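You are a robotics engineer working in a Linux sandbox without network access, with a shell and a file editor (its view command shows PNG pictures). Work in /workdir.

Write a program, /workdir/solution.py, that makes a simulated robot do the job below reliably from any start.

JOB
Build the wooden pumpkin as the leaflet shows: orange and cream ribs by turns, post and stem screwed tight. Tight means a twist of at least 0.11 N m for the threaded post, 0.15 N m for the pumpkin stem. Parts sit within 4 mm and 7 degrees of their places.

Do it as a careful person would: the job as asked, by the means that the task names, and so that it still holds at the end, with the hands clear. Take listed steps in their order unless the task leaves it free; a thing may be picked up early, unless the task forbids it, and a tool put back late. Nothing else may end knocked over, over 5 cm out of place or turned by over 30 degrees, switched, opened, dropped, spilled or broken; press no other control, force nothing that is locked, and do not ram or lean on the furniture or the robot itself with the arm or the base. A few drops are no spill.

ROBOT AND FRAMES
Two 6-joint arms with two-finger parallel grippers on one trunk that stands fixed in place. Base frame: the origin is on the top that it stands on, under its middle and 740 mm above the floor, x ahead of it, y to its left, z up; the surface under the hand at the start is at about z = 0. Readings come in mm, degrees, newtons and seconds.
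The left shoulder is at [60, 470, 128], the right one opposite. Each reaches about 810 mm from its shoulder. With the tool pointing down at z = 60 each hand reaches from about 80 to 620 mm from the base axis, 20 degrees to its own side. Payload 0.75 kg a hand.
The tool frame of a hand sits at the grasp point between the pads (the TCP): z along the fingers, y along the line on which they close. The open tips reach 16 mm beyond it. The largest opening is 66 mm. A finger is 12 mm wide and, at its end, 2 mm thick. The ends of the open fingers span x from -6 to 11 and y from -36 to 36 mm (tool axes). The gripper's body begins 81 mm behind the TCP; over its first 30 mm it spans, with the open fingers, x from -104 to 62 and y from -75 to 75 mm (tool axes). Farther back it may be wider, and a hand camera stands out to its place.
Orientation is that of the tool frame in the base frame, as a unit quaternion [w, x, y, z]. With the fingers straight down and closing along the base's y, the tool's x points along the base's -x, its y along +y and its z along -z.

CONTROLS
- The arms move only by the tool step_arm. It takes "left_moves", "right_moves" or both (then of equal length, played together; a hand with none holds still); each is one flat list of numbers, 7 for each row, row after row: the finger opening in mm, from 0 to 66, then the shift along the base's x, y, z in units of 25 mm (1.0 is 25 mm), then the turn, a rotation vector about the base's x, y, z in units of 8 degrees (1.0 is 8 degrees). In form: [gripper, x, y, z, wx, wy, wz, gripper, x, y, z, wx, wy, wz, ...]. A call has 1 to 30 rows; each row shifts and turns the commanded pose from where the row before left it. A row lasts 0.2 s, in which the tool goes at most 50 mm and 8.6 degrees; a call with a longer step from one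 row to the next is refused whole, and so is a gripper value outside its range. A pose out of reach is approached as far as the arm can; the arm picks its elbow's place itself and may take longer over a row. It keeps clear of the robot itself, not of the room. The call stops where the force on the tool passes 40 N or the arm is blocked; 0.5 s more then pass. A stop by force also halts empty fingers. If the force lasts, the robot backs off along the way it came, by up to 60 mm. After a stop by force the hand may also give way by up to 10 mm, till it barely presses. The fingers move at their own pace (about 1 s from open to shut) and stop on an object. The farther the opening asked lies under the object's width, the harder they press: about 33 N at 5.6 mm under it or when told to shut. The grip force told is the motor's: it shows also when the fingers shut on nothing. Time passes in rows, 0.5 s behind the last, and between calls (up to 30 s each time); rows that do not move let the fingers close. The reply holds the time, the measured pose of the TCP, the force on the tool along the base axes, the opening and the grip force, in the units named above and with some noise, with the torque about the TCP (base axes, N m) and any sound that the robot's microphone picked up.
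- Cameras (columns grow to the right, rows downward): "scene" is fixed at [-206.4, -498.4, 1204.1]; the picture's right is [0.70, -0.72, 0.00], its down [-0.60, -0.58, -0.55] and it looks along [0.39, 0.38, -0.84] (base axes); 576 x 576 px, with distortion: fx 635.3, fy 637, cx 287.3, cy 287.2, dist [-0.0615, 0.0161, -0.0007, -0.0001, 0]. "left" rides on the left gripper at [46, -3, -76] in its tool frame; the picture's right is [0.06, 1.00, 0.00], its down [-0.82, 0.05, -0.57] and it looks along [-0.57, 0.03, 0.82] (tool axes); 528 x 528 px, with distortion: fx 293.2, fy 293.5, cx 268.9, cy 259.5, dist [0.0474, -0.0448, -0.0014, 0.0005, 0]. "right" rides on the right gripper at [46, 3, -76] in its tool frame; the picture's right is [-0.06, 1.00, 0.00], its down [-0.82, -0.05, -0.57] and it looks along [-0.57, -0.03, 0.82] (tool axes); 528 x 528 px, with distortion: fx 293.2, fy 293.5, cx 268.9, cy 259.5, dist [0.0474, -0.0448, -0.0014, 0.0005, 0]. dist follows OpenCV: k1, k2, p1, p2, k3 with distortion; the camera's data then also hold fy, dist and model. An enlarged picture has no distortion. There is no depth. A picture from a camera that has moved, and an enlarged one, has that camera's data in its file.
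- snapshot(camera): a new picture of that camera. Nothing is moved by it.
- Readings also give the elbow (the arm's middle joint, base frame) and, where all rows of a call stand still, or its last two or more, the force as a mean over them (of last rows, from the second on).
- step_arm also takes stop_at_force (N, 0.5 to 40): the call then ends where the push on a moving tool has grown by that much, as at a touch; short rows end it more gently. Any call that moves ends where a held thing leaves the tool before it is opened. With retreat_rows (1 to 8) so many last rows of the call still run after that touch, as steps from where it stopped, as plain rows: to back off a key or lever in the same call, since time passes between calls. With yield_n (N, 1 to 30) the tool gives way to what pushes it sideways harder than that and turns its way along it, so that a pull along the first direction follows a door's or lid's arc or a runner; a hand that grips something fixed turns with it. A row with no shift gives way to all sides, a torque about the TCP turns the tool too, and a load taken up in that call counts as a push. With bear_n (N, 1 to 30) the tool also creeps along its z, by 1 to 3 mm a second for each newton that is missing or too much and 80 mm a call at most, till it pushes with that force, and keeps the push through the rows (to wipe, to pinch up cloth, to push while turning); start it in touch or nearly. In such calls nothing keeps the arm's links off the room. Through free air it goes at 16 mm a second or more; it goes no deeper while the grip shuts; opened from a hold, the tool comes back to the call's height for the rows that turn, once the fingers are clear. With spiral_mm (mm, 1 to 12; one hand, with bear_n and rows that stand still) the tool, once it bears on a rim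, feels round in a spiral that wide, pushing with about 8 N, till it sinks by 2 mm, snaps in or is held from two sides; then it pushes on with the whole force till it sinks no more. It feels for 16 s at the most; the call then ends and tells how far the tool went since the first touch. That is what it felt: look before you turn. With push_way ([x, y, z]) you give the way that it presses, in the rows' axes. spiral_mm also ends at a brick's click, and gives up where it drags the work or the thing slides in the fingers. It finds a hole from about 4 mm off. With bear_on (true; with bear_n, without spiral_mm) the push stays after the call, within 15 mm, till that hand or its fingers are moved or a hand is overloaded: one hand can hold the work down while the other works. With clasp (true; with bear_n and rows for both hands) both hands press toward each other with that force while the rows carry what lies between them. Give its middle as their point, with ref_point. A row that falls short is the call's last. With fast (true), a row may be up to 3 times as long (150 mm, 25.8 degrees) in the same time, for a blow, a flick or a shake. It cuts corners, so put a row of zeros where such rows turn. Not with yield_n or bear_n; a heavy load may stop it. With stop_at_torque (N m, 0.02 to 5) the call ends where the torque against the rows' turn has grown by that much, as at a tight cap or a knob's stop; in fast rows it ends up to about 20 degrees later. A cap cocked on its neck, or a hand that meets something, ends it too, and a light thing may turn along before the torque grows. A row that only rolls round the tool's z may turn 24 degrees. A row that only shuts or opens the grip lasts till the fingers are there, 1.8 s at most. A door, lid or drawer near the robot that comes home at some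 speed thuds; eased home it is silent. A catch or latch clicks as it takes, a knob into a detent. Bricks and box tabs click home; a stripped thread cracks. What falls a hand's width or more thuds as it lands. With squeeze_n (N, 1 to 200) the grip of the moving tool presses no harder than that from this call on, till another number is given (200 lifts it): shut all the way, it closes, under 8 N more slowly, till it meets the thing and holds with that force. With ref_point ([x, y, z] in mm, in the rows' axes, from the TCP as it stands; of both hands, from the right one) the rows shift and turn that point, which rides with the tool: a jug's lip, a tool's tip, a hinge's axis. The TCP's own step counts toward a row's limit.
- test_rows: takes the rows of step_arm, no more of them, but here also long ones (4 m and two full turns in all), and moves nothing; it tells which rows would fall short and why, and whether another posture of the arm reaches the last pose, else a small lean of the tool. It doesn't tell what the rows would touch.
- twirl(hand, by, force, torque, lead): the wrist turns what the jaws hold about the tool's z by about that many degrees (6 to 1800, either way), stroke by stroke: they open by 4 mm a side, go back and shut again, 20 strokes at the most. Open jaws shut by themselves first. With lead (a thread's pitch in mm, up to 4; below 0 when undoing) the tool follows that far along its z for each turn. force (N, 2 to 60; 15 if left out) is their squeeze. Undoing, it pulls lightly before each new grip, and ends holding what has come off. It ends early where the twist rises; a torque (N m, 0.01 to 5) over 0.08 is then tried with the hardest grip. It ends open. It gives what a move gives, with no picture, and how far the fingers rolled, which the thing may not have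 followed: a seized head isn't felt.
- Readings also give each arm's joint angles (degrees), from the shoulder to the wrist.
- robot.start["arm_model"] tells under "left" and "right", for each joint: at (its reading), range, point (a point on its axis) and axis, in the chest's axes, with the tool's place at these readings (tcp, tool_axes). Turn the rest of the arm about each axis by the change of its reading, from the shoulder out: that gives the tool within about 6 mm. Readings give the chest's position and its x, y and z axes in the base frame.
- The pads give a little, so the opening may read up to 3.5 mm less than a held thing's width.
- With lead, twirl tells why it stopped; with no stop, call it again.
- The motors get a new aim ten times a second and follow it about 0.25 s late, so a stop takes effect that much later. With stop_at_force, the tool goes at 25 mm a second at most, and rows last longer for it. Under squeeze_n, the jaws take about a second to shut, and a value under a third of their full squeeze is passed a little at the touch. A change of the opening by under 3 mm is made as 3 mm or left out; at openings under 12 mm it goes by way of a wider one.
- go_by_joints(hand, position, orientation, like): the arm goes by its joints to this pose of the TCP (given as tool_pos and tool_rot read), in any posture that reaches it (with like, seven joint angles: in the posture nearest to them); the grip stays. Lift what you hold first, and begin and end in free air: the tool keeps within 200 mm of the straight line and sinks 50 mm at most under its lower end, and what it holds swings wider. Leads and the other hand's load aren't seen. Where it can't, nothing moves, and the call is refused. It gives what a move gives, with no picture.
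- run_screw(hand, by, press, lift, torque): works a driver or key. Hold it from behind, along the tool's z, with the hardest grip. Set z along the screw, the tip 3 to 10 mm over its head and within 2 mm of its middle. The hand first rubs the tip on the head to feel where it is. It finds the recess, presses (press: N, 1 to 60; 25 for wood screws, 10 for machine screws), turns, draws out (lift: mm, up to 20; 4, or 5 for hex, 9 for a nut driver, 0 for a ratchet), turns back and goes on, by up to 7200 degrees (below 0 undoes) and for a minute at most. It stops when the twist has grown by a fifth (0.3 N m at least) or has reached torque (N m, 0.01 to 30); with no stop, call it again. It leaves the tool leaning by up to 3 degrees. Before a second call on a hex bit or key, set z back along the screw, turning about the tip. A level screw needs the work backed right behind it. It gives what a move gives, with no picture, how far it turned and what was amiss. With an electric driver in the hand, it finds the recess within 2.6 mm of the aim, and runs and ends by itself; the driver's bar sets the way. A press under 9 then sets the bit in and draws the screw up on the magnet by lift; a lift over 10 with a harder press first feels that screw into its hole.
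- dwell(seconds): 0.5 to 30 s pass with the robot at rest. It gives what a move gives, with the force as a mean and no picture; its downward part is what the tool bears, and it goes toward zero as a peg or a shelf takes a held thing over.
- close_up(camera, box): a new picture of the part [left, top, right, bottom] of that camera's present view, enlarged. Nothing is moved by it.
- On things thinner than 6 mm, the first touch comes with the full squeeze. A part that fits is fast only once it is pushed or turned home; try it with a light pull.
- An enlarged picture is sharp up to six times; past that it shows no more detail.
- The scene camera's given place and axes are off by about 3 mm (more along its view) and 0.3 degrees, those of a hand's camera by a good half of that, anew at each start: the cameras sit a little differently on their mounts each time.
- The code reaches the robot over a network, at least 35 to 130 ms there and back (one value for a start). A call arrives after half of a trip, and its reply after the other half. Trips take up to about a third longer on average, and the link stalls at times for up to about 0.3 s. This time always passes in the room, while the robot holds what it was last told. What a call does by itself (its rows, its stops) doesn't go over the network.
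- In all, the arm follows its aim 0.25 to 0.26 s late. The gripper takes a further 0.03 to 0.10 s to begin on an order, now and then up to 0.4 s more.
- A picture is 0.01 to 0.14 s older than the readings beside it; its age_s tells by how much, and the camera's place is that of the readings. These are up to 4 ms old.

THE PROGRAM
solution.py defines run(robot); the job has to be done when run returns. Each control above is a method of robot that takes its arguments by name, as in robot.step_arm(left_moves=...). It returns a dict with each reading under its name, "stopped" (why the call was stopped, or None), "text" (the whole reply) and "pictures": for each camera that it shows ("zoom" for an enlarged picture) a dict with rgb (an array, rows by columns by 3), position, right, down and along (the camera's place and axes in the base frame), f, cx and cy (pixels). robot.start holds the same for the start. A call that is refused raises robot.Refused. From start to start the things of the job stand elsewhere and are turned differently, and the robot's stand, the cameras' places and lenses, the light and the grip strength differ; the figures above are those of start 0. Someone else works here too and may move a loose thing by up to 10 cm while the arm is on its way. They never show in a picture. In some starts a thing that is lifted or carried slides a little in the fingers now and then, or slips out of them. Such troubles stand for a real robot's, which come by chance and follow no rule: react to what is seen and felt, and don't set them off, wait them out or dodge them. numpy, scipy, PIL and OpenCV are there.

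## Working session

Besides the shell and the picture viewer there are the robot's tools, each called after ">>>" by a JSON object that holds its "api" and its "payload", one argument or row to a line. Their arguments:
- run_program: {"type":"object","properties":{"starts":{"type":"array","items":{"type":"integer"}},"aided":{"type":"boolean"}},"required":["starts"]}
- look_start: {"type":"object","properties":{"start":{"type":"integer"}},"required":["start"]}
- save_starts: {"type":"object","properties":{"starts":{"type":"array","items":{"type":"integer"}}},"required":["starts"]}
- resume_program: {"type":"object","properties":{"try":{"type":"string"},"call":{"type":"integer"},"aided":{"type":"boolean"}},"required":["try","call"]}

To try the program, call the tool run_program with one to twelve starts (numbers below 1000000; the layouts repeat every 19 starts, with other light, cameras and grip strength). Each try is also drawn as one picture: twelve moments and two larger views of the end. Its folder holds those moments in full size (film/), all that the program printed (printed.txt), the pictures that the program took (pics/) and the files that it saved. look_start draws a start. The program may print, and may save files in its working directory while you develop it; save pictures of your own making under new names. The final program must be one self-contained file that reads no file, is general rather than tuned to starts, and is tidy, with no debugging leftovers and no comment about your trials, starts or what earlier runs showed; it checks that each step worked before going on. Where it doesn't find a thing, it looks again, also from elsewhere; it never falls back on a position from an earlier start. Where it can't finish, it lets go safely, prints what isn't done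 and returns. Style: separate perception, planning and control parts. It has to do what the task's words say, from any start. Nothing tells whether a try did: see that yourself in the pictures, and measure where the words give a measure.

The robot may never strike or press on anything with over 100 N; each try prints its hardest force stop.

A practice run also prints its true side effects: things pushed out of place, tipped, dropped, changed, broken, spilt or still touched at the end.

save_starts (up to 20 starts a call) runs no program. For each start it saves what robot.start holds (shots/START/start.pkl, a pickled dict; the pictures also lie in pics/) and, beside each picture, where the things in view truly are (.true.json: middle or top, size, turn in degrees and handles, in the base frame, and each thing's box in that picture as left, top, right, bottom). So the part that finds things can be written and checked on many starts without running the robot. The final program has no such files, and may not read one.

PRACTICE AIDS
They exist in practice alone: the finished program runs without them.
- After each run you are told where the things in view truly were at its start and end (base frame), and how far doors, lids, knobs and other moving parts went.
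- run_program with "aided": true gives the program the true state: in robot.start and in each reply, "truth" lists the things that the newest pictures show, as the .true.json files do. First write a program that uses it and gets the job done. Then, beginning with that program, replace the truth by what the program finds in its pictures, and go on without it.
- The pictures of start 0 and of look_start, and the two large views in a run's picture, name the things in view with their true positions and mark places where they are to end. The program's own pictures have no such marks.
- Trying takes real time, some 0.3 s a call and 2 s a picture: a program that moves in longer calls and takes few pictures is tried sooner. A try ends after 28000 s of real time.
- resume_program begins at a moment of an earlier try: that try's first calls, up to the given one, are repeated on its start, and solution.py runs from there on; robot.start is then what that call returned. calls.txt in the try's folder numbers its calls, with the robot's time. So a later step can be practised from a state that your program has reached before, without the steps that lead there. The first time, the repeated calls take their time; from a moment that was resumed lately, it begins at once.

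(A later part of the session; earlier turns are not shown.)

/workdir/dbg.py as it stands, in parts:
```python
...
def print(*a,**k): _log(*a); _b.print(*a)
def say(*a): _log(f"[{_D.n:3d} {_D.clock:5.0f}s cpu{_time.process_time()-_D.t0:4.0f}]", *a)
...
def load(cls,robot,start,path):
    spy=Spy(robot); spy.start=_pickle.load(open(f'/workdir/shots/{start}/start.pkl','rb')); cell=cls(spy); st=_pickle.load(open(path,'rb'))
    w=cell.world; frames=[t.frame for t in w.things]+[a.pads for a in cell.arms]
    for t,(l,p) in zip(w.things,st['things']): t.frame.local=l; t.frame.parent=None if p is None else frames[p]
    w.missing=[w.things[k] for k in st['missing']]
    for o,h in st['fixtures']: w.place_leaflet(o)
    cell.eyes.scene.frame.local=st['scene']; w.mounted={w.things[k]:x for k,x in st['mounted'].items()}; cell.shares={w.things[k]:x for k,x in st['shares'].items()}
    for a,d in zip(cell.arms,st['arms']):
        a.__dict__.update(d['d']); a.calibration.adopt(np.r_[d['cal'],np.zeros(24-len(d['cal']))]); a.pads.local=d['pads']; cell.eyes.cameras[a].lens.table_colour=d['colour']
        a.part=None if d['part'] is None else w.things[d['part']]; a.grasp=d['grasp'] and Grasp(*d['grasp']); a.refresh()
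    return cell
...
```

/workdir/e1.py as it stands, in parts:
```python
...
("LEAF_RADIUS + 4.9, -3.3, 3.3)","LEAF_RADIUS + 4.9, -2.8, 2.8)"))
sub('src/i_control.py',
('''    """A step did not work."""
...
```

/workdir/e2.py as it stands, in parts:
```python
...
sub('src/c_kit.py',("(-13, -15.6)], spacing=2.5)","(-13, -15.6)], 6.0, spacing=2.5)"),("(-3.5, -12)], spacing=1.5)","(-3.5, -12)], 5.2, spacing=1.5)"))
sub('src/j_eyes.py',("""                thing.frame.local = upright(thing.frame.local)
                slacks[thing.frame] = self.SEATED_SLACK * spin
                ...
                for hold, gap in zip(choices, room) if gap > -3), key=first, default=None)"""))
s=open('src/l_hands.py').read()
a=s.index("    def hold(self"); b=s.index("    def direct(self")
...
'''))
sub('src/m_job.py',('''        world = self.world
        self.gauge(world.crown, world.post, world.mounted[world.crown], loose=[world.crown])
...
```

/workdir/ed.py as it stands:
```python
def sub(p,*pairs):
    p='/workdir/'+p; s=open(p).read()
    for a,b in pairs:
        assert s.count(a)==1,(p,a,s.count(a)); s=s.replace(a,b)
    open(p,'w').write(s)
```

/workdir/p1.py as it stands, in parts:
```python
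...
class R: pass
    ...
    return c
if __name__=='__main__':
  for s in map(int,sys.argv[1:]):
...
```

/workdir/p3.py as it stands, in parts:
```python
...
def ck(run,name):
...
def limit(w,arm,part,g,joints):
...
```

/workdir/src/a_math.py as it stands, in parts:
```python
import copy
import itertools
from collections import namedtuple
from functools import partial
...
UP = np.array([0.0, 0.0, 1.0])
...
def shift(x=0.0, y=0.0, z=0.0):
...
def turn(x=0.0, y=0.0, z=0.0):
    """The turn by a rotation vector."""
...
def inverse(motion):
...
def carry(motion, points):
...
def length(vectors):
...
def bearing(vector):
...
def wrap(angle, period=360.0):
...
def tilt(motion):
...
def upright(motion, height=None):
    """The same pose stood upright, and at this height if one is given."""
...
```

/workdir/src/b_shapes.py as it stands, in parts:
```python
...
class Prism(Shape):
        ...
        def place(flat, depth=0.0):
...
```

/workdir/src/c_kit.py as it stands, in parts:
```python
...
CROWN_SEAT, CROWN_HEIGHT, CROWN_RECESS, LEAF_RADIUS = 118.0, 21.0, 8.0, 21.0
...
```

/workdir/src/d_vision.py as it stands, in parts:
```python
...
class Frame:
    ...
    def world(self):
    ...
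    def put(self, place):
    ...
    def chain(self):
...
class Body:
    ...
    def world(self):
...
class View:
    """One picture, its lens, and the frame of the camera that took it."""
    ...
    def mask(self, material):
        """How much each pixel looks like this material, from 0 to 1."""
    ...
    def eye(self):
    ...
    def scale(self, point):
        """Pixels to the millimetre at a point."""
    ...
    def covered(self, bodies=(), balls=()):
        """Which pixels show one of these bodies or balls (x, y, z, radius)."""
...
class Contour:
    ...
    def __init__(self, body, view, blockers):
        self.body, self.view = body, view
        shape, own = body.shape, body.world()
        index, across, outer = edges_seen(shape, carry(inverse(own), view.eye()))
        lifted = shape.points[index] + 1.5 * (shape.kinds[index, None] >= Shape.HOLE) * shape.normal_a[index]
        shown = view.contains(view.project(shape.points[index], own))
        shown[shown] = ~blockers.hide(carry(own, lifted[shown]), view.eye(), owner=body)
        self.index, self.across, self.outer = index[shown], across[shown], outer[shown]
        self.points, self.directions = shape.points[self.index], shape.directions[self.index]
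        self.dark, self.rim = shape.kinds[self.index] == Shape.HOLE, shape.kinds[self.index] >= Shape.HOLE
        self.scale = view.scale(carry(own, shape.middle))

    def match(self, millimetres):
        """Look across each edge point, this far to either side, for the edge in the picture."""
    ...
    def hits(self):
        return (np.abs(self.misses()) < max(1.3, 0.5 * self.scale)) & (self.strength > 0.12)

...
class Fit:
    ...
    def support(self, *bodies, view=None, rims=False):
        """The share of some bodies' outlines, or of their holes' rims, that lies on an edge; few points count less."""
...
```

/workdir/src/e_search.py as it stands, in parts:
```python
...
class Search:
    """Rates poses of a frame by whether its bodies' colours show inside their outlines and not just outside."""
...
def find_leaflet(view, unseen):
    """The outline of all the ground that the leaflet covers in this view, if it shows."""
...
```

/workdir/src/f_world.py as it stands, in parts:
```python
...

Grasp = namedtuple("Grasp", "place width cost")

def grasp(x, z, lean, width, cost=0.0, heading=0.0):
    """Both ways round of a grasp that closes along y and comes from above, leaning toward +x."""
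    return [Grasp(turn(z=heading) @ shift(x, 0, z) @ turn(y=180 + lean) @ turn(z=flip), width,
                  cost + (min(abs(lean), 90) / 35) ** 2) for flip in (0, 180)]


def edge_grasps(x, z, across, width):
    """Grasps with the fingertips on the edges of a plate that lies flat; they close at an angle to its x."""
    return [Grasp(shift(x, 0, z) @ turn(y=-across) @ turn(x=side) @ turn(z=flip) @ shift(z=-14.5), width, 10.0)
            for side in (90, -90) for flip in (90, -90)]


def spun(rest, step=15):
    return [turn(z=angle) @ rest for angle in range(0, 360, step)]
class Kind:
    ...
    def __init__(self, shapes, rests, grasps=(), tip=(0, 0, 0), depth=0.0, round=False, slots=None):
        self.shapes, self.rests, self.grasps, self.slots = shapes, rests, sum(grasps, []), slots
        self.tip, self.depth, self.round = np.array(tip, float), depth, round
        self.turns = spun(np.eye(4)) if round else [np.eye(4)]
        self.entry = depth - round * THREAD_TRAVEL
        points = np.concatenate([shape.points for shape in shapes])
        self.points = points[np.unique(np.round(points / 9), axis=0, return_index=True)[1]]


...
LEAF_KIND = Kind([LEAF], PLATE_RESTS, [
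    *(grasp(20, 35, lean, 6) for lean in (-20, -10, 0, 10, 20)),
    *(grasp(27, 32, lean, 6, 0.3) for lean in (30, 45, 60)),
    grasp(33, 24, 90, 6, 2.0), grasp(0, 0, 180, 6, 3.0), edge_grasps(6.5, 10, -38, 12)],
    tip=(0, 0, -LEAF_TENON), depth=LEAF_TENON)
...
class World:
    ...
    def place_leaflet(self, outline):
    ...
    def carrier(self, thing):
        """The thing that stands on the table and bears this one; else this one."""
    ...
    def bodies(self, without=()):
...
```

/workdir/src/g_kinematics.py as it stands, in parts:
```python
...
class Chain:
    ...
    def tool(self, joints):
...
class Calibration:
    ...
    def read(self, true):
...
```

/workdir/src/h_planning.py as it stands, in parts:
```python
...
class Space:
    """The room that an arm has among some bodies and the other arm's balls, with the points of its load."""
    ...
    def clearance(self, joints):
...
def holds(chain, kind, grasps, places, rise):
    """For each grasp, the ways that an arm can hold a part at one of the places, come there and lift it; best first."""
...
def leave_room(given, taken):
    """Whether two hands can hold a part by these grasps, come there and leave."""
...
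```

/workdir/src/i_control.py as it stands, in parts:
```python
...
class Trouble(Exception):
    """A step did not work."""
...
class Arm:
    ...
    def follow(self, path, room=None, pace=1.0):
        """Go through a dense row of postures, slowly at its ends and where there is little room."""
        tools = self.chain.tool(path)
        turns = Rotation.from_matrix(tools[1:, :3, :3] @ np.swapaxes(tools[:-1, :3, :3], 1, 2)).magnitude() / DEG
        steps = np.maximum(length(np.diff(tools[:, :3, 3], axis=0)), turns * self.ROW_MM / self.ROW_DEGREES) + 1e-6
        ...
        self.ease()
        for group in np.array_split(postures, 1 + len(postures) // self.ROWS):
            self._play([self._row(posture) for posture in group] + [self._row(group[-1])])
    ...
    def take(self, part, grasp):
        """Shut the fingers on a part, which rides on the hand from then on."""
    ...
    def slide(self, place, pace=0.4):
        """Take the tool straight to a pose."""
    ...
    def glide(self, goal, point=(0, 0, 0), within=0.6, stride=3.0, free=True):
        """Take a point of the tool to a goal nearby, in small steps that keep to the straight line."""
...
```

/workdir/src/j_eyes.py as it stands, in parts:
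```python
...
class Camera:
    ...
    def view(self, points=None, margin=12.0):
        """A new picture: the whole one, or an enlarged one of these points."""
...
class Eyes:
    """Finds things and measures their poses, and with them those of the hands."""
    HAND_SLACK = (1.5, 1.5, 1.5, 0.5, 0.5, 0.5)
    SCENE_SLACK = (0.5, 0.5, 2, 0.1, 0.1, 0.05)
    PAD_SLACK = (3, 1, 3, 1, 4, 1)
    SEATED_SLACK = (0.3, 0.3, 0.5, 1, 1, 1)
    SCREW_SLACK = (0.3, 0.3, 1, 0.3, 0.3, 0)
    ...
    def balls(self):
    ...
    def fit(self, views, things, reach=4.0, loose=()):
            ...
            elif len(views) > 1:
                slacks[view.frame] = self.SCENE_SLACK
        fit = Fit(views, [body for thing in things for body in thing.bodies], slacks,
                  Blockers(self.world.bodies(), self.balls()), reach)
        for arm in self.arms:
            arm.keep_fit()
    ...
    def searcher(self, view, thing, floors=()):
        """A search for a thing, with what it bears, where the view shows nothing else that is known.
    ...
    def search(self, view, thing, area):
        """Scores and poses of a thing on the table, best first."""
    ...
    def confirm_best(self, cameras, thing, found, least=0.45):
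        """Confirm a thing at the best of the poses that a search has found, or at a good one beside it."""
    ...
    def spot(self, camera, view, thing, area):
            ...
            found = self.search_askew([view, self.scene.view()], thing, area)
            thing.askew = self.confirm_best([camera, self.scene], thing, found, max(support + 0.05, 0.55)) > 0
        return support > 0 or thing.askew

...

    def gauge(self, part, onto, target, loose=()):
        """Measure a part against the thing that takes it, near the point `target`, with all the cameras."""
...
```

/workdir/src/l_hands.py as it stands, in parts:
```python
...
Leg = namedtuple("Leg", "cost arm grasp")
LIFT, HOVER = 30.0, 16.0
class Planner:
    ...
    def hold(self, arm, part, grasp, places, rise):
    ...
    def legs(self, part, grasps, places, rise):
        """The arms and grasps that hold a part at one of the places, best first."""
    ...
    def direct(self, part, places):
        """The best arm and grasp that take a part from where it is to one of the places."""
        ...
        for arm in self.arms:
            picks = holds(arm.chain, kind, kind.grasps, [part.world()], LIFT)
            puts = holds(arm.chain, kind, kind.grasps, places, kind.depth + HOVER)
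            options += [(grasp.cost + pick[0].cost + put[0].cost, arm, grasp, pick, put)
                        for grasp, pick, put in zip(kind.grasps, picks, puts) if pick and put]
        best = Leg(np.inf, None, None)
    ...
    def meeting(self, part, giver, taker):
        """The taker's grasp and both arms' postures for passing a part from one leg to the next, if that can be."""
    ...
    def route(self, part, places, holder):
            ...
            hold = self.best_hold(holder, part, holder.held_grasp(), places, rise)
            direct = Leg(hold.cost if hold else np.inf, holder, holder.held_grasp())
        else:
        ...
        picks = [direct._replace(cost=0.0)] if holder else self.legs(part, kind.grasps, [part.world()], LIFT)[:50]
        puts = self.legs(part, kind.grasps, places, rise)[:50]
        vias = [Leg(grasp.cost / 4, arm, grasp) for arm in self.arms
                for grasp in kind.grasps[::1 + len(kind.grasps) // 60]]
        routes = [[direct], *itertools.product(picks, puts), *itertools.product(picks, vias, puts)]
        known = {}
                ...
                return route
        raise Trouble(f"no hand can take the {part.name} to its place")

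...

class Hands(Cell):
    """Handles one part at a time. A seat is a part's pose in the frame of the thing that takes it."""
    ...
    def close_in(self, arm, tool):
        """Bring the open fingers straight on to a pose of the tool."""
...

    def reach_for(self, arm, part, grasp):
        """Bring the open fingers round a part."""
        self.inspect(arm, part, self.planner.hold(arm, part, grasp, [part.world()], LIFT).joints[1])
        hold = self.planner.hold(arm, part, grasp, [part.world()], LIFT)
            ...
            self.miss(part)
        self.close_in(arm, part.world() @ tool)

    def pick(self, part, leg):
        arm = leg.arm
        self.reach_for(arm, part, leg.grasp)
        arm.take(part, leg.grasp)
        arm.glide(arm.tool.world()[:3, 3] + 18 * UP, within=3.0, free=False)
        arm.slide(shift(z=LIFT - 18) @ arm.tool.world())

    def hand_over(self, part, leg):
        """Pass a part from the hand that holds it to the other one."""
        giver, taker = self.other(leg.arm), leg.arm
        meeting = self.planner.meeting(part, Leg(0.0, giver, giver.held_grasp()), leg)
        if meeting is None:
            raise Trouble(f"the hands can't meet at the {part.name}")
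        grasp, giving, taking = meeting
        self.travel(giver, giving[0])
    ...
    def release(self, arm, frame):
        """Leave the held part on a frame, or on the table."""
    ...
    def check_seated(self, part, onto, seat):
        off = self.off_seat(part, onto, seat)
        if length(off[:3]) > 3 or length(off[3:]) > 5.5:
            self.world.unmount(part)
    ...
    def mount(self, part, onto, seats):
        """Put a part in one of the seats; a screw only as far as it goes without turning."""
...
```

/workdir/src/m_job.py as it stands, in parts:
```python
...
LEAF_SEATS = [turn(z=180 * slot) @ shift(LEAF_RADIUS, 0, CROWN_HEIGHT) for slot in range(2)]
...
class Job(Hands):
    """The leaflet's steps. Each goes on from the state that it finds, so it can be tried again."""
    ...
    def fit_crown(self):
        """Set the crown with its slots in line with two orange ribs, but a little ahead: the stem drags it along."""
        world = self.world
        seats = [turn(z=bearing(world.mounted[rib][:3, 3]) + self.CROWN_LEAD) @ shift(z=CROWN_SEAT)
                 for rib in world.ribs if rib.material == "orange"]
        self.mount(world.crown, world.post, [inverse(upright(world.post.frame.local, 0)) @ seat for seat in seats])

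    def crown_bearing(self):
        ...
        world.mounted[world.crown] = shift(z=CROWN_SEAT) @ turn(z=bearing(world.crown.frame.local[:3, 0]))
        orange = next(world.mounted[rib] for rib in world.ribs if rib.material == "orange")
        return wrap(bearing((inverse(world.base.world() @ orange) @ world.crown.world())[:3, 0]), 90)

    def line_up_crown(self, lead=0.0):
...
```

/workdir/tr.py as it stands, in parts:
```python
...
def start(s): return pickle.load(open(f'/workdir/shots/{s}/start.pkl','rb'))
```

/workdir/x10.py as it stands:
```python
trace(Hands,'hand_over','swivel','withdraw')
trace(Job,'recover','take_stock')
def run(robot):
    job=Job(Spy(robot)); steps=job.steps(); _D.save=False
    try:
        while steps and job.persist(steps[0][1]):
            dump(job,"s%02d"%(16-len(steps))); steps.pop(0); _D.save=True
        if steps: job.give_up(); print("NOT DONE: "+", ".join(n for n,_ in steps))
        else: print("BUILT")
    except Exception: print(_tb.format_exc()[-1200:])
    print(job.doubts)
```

View /workdir/m.jpg

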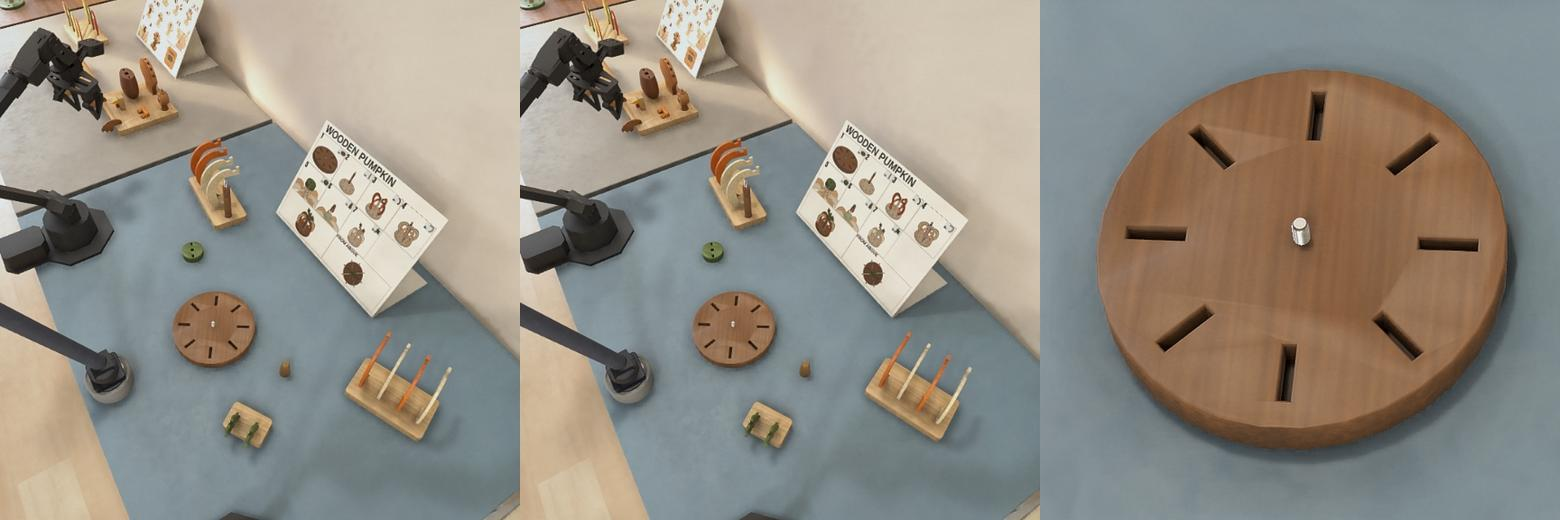

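```bash
cd /workdir && cat > p6.py <<'EOF'
exec(open('p1.py').read().split("if __name__")[0])
from PIL import Image
def pic(f):
    d=json.load(open(f+'.json')); d['rgb']=np.array(Image.open(f+'.png').convert('RGB')); return d
if __name__=='__main__':
    r=R(); r.start=pickle.load(open('shots/17/start.pkl','rb')); c=Job(r); w=c.world
    for a in c.arms: a.joints=c.parks[a][0]
    p=pic('runs/041_start17/pics/006_scene'); print(p.keys())
    v=View(p,c.eyes.scene.frame,c.eyes.scene.lens.table_colour); print(v.table_colour)
    o=find_leaflet(v,v.covered(balls=c.eyes.balls())); print(o.tolist())
    w.place_leaflet(o)
    f=c.eyes.search(v,w.base,c.eyes.TABLE); print(f[0][0],f[0][1][:3,3])
    z=View(pic('runs/041_start17/pics/008_zoom'),c.eyes.scene.frame,v.table_colour); w.base.frame.put(f[0][1]); w.missing.remove(w.base)
    fit=c.eyes.fit([z],[w.base],9); print(fit.support(w.base.body),[(len(k.points),k.hits().sum()) for k in fit.contours], z.features[260,200]-v.table_colour)
    im=v.rgb.copy(); im[v.covered(w.fixtures[3:])]//=2
    cv2.imwrite('m.jpg',np.hstack([im[...,::-1],np.dstack([v.mask('paper')*255]*3),np.dstack([v.mask('walnut')*255]*3)]))
EOF
python3 p6.py
```

```text
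dict_keys(['position', 'right', 'down', 'along', 'f', 'cx', 'cy', 'fy', 'dist', 'model', 'age_s', 'rgb'])
[ 4.99 -0.1   0.03]
[[750.0, 170.0], [690.0, 315.0], [675.0, 315.0], [595.0, 255.0], [595.0, 185.0], [600.0, -25.0], [605.0, -150.0], [610.0, -155.0], [750.0, -155.0]]
0.8275452852249147 [255.  -6.  24.]
0.07142857142857142 [(442, np.int64(227)), (34, np.int64(33))] [-0.15  0.37 -0.29][ WARN:0@0.628] global loadsave.cpp:1063 imwrite_ Unsupported depth image for selected encoder is fallbacked to CV_8U.
```

View /workdir/m.jpg

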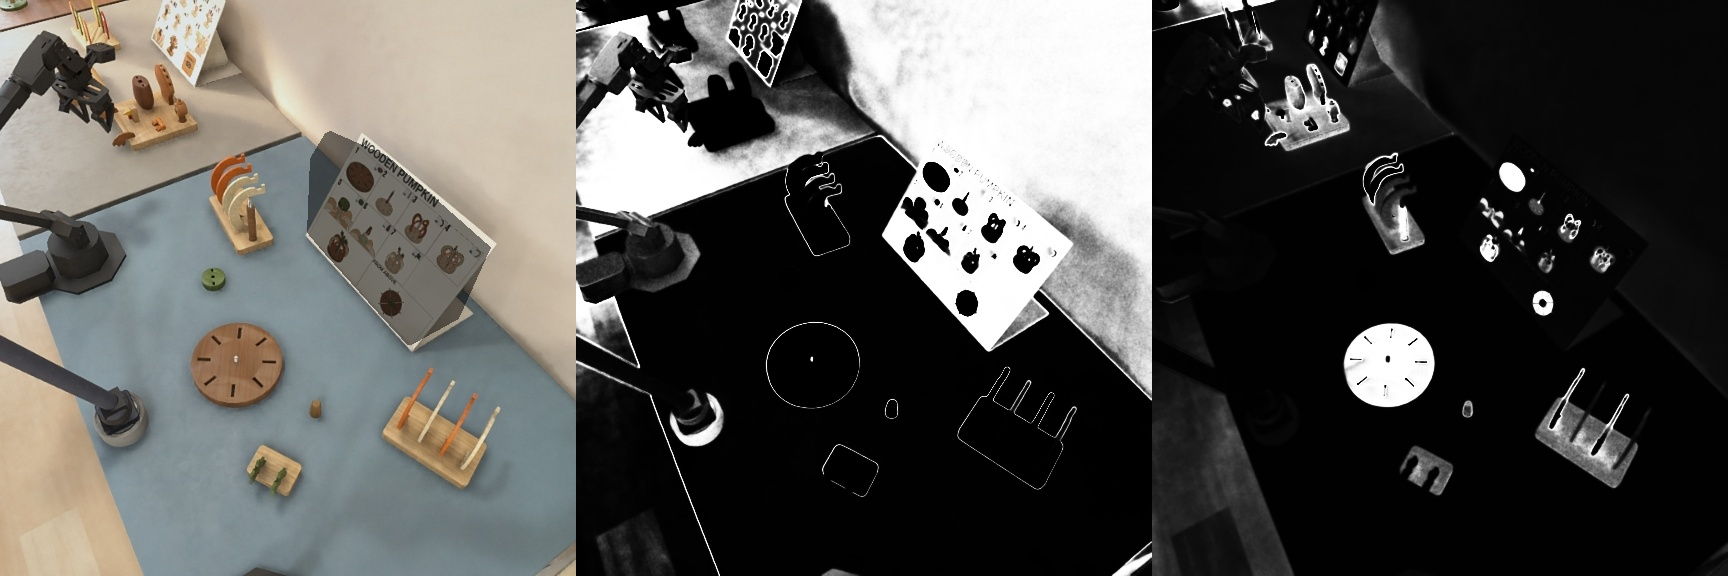

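```bash
cd /workdir && python3 - <<'EOF'
from ed import sub
sub('src/j_eyes.py',('''                slacks[view.frame] = self.SCENE_SLACK
''','''                slacks[view.frame] = self.SCENE_SLACK
            elif self.world.base in things:
                slacks[view.frame] = self.RANGE_SLACK
'''),('''    SCENE_SLACK = (0.5, 0.5, 2, 0.1, 0.1, 0.05)
''','''    SCENE_SLACK = (0.5, 0.5, 2, 0.1, 0.1, 0.05)
    RANGE_SLACK = (0, 0, 10, 0, 0, 0)
'''))
EOF
sed -i 's/print(fit.support(w.base.body),/print(fit.changes,fit.support(w.base.body),/' p6.py; python3 p6.py 2>&1 | tail -4; python3 mont.py m.jpg 3 528 runs/040_start10/f0957_144.jpg runs/040_start10/f0956_143.jpg runs/041_start13/f1106_152.jpg
```

```text
[[750.0, 170.0], [690.0, 315.0], [675.0, 315.0], [595.0, 255.0], [595.0, 185.0], [600.0, -25.0], [605.0, -150.0], [610.0, -155.0], [750.0, -155.0]]
0.8275452852249147 [255.  -6.  24.]
[[ -1.98  -1.5   -0.    -0.     0.    11.9 ]
 [  0.    -0.   -12.3    0.    -0.     0.  ]] 0.9 [(442, np.int64(394)), (34, np.int64(33))] [-0.15  0.37 -0.29]
```

View /workdir/m.jpg

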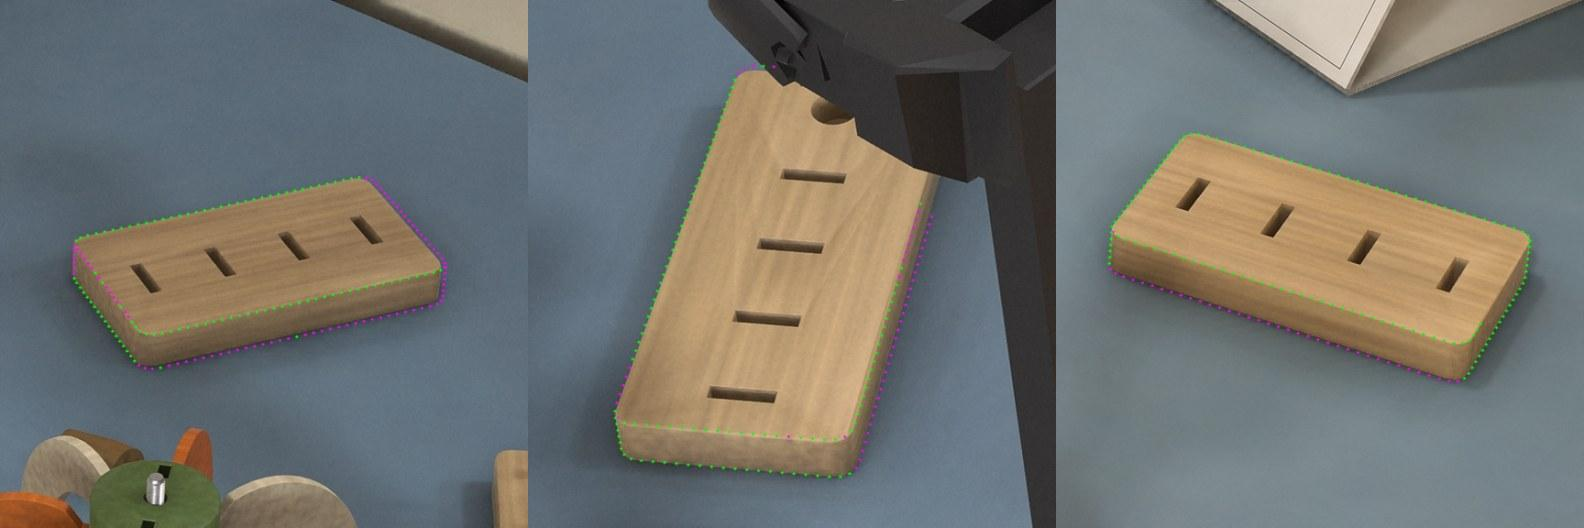

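```bash
cd /workdir && cat > p5.py <<'EOF'
exec(open('p3.py').read().split("if __name__=='__main__':\n    c=ck")[0])
c=ck('041_start18','s12'); w=c.world
f=lambda L:[(l.arm.side[0],round(float(l.cost),1),l.grasp.place[:3,3].round().tolist(),round(180-tilt(l.grasp.place))) for l in L]
for s in w.leaves:
    k=s.kind; print(s.world()[:3,3],bearing(s.world()[:3,0]))
    picks=c.planner.legs(s,k.grasps,[s.world()],LIFT); print(' picks',f(picks))
for seat in LEAF_SEATS:
    places=[w.crown.world()@seat]; print(places[0][:3,3],bearing(places[0][:3,0]))
    puts=c.planner.legs(s,k.grasps,places,k.depth+HOVER); print(' puts',f(puts))
s=w.leaves[0]
for arm in c.arms:
    for g,h in zip(k.grasps,holds(arm.chain,k,k.grasps,[s.world()],LIFT)):
        if h: print(arm.side,round(180-tilt(g.place)),round(h[0].cost,1),h[0].joints[0].round(),limit(w,arm,s,g,h[0].joints[0]),Space(arm.chain,26,w.bodies(without=[s]),()).clearance(h[0].joints[:2]),Space(arm.chain,26,w.fixtures,()).clearance(h[0].joints[:2]))
print([(a.chain.low,a.chain.high) for a in c.arms][1])
EOF
python3 p5.py
```

```text
[ 170.23 -243.47   22.28] -164.62628810896345
 picks [('r', 0.4, [20.0, 0.0, 35.0], 20), ('r', 0.6, [20.0, 0.0, 35.0], 10), ('r', 1.5, [20.0, 0.0, 35.0], 10), ('r', 1.6, [20.0, 0.0, 35.0], 20), ('r', 1.8, [20.0, 0.0, 35.0], 0), ('r', 2.5, [20.0, 0.0, 35.0], 0)]
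[ 181.99 -285.94   22.41] -164.68708978586307
 picks [('r', 0.2, [20.0, 0.0, 35.0], 10), ('r', 0.4, [20.0, 0.0, 35.0], 20), ('r', 0.5, [20.0, 0.0, 35.0], 0), ('r', 1.3, [20.0, 0.0, 35.0], 10), ('r', 1.3, [20.0, 0.0, 35.0], 0), ('r', 1.7, [20.0, 0.0, 35.0], 20), ('r', 2.5, [20.0, 0.0, 35.0], 10), ('r', 3.0, [20.0, 0.0, 35.0], 10)]
[190.86  54.23 164.11] 73.18944691090961
 puts [('l', 0.9, [20.0, 0.0, 35.0], 20), ('l', 1.2, [20.0, 0.0, 35.0], 10), ('l', 1.3, [27.0, 0.0, 32.0], 30), ('l', 1.8, [20.0, 0.0, 35.0], 20), ('l', 1.9, [20.0, 0.0, 35.0], 0), ('l', 2.0, [27.0, 0.0, 32.0], 30), ('l', 2.3, [20.0, 0.0, 35.0], 10), ('l', 2.5, [27.0, 0.0, 32.0], 45), ('l', 2.8, [27.0, 0.0, 32.0], 45), ('l', 2.9, [20.0, 0.0, 35.0], 10), ('l', 3.0, [20.0, 0.0, 35.0], 0), ('l', 4.0, [20.0, 0.0, 35.0], 10), ('l', 4.1, [27.0, 0.0, 32.0], 60), ('l', 4.4, [27.0, 0.0, 32.0], 60), ('l', 9.9, [33.0, 0.0, 24.0], 90), ('l', 11.0, [33.0, 0.0, 24.0], 90)]
[178.71  14.03 164.19] -106.81055308909039
 puts [('l', 2.5, [20.0, 0.0, 35.0], 20), ('l', 3.1, [20.0, 0.0, 35.0], 10), ('l', 3.6, [20.0, 0.0, 35.0], 20), ('l', 4.2, [20.0, 0.0, 35.0], 10)]
right 20 1.2 [  57.   -3.  131.   14.   66. -144.] [(10.1, 'leaf', [0.0, 23.0, -28.0]), (17.4, 'leaf block', [5.0, 14.0, 14.0])] [10.11 26.21] [40. 40.]
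right 20 0.1 [ 57.  -3. 131.  14.  66.  36.] [(10.1, 'leaf', [-0.0, -23.0, -28.0]), (17.4, 'leaf block', [-5.0, -15.0, 14.0])] [10.11 26.21] [40. 40.]
right 10 1.4 [  63.   -8.  135.    7.   58. -135.] [(10.2, 'leaf', [0.0, 23.0, -28.0]), (17.8, 'leaf block', [5.0, 14.0, 15.0])] [10.16 26.25] [40. 40.]
right 10 0.5 [ 63.  -8. 135.   7.  58.  45.] [(10.2, 'leaf', [-0.0, -23.0, -28.0]), (17.8, 'leaf block', [-5.0, -15.0, 15.0])] [10.16 26.25] [40. 40.]
right 0 2.5 [  69.  -12.  139.   -2.   52. -124.] [(11.0, 'leaf', [11.0, 23.0, -28.0]), (18.1, 'leaf block', [-5.0, 14.0, 14.0])] [10.97 26.36] [40. 40.]
right 0 1.8 [ 69. -12. 139.  -2.  52.  56.] [(11.0, 'leaf', [-11.0, -23.0, -28.0]), (18.1, 'leaf block', [5.0, -14.0, 14.0])] [10.97 26.36] [40. 40.]
right 90 0.9 [  7.  40. 156.  83.  88. -56.] [(-17.0, 'leaf block', [-9.0, -24.0, -17.0]), (-2.8, 'leaf', [11.0, 26.0, -28.0])] [-65.47 -65.61] [-65.47 -65.61]
right 90 1.6 [  7.  40. 156.  83.  88. 124.] [(-17.0, 'leaf block', [9.0, 24.0, -17.0]), (-2.8, 'leaf', [-11.0, -26.0, -28.0])] [-36.28 -36.41] [-36.28 -36.41]
(array([ -74.5, -100. ,   20. , -171. ,   20. , -171. ]), array([ 74.5,  66. , 174. , 171. , 122. , 171. ]))
```

```bash
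cd /workdir && python3 - <<'EOF'
from ed import sub
sub('src/a_math.py',('import copy\n','import copy\nimport heapq\n'))
sub('src/i_control.py',('1 + len(postures) // self.ROWS','1 + len(postures) // (self.ROWS - 1)'))
sub('src/d_vision.py',
('''        self.scale = view.scale(carry(own, shape.middle))
''','''        self.scale = view.scale(carry(own, shape.middle))
        self.tolerance = max(1.3, 0.5 * self.scale, view.focal[0] / 1500)
'''),('max(1.3, 0.5 * self.scale)) &','self.tolerance) &'))
sub('src/j_eyes.py',
('''            thing.askew = self.confirm_best([camera, self.scene], thing, found, max(support + 0.05, 0.55)) > 0
''','''            thing.askew = bool(self.confirm_best([camera, self.scene], thing, found, max(support + 0.05, 0.55)))
'''),
('''    def gauge(self, part, onto, target''','''    def has_risen(self, arm, holder, by):
        """Whether a holder shows higher up than where it stood."""
        places = np.array([holder.world(), shift(z=by) @ holder.world()])
        points = np.r_[holder.points(), holder.points() + by * UP]
        views = [camera.view(points) for camera in (self.scene, self.cameras[arm])]
        stayed, risen = np.mean([self.searcher(view, holder).rate(places, 3.0) for view in views], 0)
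        return risen > stayed

    def gauge(self, part, onto, target'''))
sub('src/f_world.py',
('''    grasp(33, 24, 90, 6, 2.0), grasp(0, 0, 180, 6, 3.0), edge_grasps(6.5, 10, -38, 12)],''',
'''    *(grasp(16 + lean / 5, 49, lean, 6, 2.0) for lean in (-10, 5, 20)),
    grasp(33, 24, 90, 6, 2.0), grasp(43, 17, 105, 6, 3.0), grasp(0, 0, 180, 6, 3.0), grasp(-2, -3, 215, 6, 3.0),
    edge_grasps(6.5, 10, -38, 12)],'''))
s=open('src/l_hands.py').read()
a=s.index('        routes = [[direct], *itertools'); b=s.index('        raise Trouble(f"no hand can take')
s=s[:a]+'''        order, reached = itertools.count(), set()
        queue = sorted((leg.cost, next(order), [leg]) for leg in [direct, *picks] if leg.cost < np.inf)
        while queue:
            cost, _, route = heapq.heappop(queue)
            last = route[-1]
            if id(last) in reached or len(route) > 1 and not self.meeting(part, *route[-2:]):
                continue
            if any(last is leg for leg in [direct, *puts]):
                return route
            reached.add(id(last))
            for leg in (leg for leg in vias + puts if leg.arm is not last.arm):
                heapq.heappush(queue, (cost + leg.cost + self.HAND_OVER_COST, next(order), [*route, leg]))
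'''+s[b:]
open('src/l_hands.py','w').write(s)
sub('src/l_hands.py',
('''    def pick(self, part, leg):
        arm = leg.arm
        self.reach_for(arm, part, leg.grasp)
        arm.take(part, leg.grasp)
        arm.glide(arm.tool.world()[:3, 3] + 18 * UP, within=3.0, free=False)
        arm.slide(shift(z=LIFT - 18) @ arm.tool.world())
''','''    def pick(self, part, leg):
        """Take a part and lift it. Where its holder comes along, set both down again."""
        arm, holder = leg.arm, self.world.carrier(part)
        self.reach_for(arm, part, leg.grasp, unjamming(part) if holder is part.holder else np.eye(4))
        arm.take(part, leg.grasp)
        start = arm.tool.world()
        arm.glide(start[:3, 3] + 18 * UP, within=3.0, free=False)
        arm.slide(shift(z=LIFT - 18) @ arm.tool.world())
        if holder is part.holder and self.eyes.has_risen(arm, holder, LIFT):
            arm.slide(shift(z=6) @ start)
            arm.glide(start[:3, 3], within=1.5, free=False)
            self.release(arm, holder.frame)
            raise Trouble(f"the {part.name} sticks in the {holder.name}")
'''),
('''    def reach_for(self, arm, part, grasp):
        """Bring the open fingers round a part."""
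''','''    def reach_for(self, arm, part, grasp, bias=np.eye(4)):
        """Bring the open fingers round a part, as if that were moved by `bias` in its own frame."""
'''),
('self.close_in(arm, part.world() @ tool)','self.close_in(arm, part.world() @ bias @ tool)'),
('''class Hands(Cell):''','''def unjamming(part):
    """The lean toward its holder's middle at which a flat part draws out without the holder hanging on its tenon."""
    lean = 0.0 if part.kind.round else 2.0 * np.sign(part.home[1, 3])
    return shift(z=-part.kind.depth / 2) @ turn(x=lean) @ shift(z=part.kind.depth / 2)


class Hands(Cell):'''),
('if length(off[:3]) > 3 or length(off[3:]) > 5.5:','if length(off[:2]) > 5 or abs(off[2]) > 2.8 or length(off[3:]) > 5.5:'))
sub('src/m_job.py',
('''        """Set the crown with its slots in line with two orange ribs, but a little ahead: the stem drags it along."""
        world = self.world
        seats = [turn(z=bearing(world.mounted[rib][:3, 3]) + self.CROWN_LEAD) @ shift(z=CROWN_SEAT)
                 for rib in world.ribs if rib.material == "orange"]
        self.mount(world.crown, world.post, [inverse(upright(world.post.frame.local, 0)) @ seat for seat in seats])
''','''        """Set the crown with its slots in line with the two orange ribs over which the leaves are easier to put.

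        It is set a little ahead, since the stem drags it along.
        """
        world = self.world

        def cost(seat):
            places = [world.base.world() @ seat @ leaf_seat for leaf_seat in LEAF_SEATS]
            return sum(min(self.planner.direct(world.leaves[0], [place]).cost, 20) for place in places)

        orange = self.orange_bearing() + self.CROWN_LEAD
        best = min((turn(z=orange + quarter) @ shift(z=CROWN_SEAT) for quarter in (0, 90)), key=cost)
        self.mount(world.crown, world.post, spun(inverse(upright(world.post.frame.local, 0)) @ best, 180))

    def orange_bearing(self):
        """Where on the base one of the orange ribs stands."""
        return bearing(next(self.world.mounted[rib] for rib in self.world.ribs if rib.material == "orange")[:3, 3])
'''),
('''        orange = next(world.mounted[rib] for rib in world.ribs if rib.material == "orange")
        return wrap(bearing((inverse(world.base.world() @ orange) @ world.crown.world())[:3, 0]), 90)
''','''        return wrap(bearing((inverse(world.base.world()) @ world.crown.world())[:3, 0]) - self.orange_bearing(), 90)
'''))
s=open('dbg.py').read()
s+='''_rate=Search.rate
def _hr(s,arm,holder,by):
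    out=[]
    def rate(x,p,b): r=_rate(x,p,b); out.append(r.round(2)); return r
    Search.rate=rate
    try: r=_has(s,arm,holder,by)
    finally: Search.rate=_rate
    say('   RISEN',holder.name,r,*out); return r
_has=Eyes.has_risen; Eyes.has_risen=_hr
'''
open('dbg.py','w').write(s)
EOF
cat >> p5.py <<'EOF'
G=LEAF_KIND.grasps[:-4]
for i in range(0,len(G),2): print(G[i].place[:3,3].round()[[0,2]],round(np.degrees(np.arctan2(-G[i].place[0,2],-G[i].place[2,2]))),''.join(str(sum(leave_room(G[i+a],G[j+b]) for a in (0,1) for b in (0,1))) for j in range(0,len(G),2)))
for seat in LEAF_SEATS:
    t=time.time(); print(f(c.planner.route(s,[w.crown.world()@seat],None)),time.time()-t)
EOF
python3 p5.py | tail -18
```

```text
(array([ -74.5, -100. ,   20. , -171. ,   20. , -171. ]), array([ 74.5,  66. , 174. , 171. , 122. , 171. ]))
[20. 35.] -20 000000000000044
[20. 35.] -10 000000000000044
[20. 35.] 0 000000000000044
[20. 35.] 10 000000000000044
[20. 35.] 20 000000000000044
[27. 32.] 30 000000000000044
[27. 32.] 45 000000000000044
[27. 32.] 60 000000000000044
[14. 49.] -10 000000000000444
[17. 49.] 5 000000000000444
[20. 49.] 20 000000000000444
[33. 24.] 90 000000000000044
[43. 17.] 105 000000004440034
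[0. 0.] 180 444444444444300
[-2. -3.] -145 444444444444400
[('r', 2.5, [14.0, 0.0, 49.0], 10), ('l', 11.0, [43.0, 0.0, 17.0], 105)] 1.2356071472167969
[('r', 0.4, [20.0, 0.0, 35.0], 20), ('l', 2.4, [-2.0, 0.0, -3.0], 145), ('r', 2.5, [6.0, 14.0, 10.0], 90), ('l', 2.5, [20.0, 0.0, 35.0], 20)] 2.0325355529785156
```

```bash
cd /workdir && python3 - <<'EOF'
from ed import sub
sub('src/f_world.py',
('Grasp = namedtuple("Grasp", "place width cost")','Grasp = namedtuple("Grasp", "place width cost firm")'),
('''                  cost + (min(abs(lean), 90) / 35) ** 2) for flip''','''                  cost + (min(abs(lean), 90) / 35) ** 2, True) for flip'''),
('''they close at an angle to its x."""
    return [Grasp(shift(x, 0, z) @ turn(y=-across) @ turn(x=side) @ turn(z=flip) @ shift(z=-14.5), width, 10.0)
''','''they close at an angle to its x.

    They are not firm: they serve only to lift the plate and to pass it to the other hand.
    """
    return [Grasp(shift(x, 0, z) @ turn(y=-across) @ turn(x=side) @ turn(z=flip) @ shift(z=-14.5), width, 10.0, False)
'''),
('''        self.tip, self.depth, self.round =''','''        self.firm_grasps = [grasp for grasp in self.grasps if grasp.firm]
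        self.tip, self.depth, self.round ='''))
sub('src/l_hands.py',
('''            picks = holds(arm.chain, kind, kind.grasps, [part.world()], LIFT)
            puts = holds(arm.chain, kind, kind.grasps, places, kind.depth + HOVER)
''','''            picks = holds(arm.chain, kind, kind.firm_grasps, [part.world()], LIFT)
            puts = holds(arm.chain, kind, kind.firm_grasps, places, kind.depth + HOVER)
'''),('zip(kind.grasps, picks, puts)','zip(kind.firm_grasps, picks, puts)'),
('direct = Leg(hold.cost if hold else np.inf,','direct = Leg(hold.cost if hold and hold.grasp.firm else np.inf,'),
('puts = self.legs(part, kind.grasps, places, rise)[:50]','puts = self.legs(part, kind.firm_grasps, places, rise)[:50]'),
('kind.grasps[::1 + len(kind.grasps) // 60]','kind.firm_grasps[::1 + len(kind.grasps) // 60]'))
sub('dbg.py',("Grasp(*d['grasp'])","Grasp(*(*d['grasp'],True)[:4])"))
EOF
python3 p5.py | tail -2; python3 p1.py 13 14 17 18 6; ./mk.sh src/[a-y]_*.py dbg.py x10.py
```

```text
[('r', 2.5, [14.0, 0.0, 49.0], 10), ('l', 11.0, [43.0, 0.0, 17.0], 105)] 0.9930474758148193
[('r', 2.5, [14.0, 0.0, 49.0], 10), ('l', 2.4, [43.0, 0.0, 17.0], 105), ('r', 2.4, [0.0, 0.0, 0.0], 180), ('l', 2.5, [20.0, 0.0, 35.0], 20)] 1.7940404415130615
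13 post:l1.5/20 [('r', 2.1)] l2.5/30 l1.2/20 r1.4/20 r0.9/10 l0.9/10 l3.1/10 r2.8/10 r0.5/10 crown:l3.0/30 [('r', 3.4)] stem:r1.1/20 [('r', 2.1)] [('r', 3.4)] leaf:? leaf:? 1s
14 post:l2.0/30 [('r', 2.6)] l1.1/30>r3.6/45 l1.4/20 r2.7/0 r0.8/10 l1.1/20 l6.3/30 r0.0/0>l1.1/70>r3.1/20 r0.6/10 crown:l4.3/30 [('r', 3.9)] stem:r1.3/30 [('r', 2.6)] [('r', 3.9)] leaf:? leaf:? 3s
17 post:? [('r', 1.1)] ? ? r1.7/10 r2.0/10 ? ? r1.3/10 r0.6/0 crown:l2.5/15 [('r', 2.5)] stem:r0.8/10 [('r', 1.1)] [('r', 2.5)] leaf:r1.1/0 leaf:r2.2/20 1s
18 post:l1.4/20 [('l', 2.8)] l3.9/30 l0.9/20 r1.6/20 r3.6/30 l3.7/20 l0.9/10 r1.5/20 r6.8/30 crown:l3.1/15 [('l', 4.1)] stem:r2.3/30 [('l', 2.8)] [('l', 4.1)] leaf:? leaf:? 1s
6 post:l2.1/30 [('r', 1.0)] l1.0/20 l3.7/30 ? ? l6.7/30 l1.8/20 ? ? crown:l3.7/15 [('r', 2.3)] stem:r4.3/30 [('r', 1.0)] [('r', 2.3)] leaf:r2.2/0 leaf:r1.1/10 1s
```

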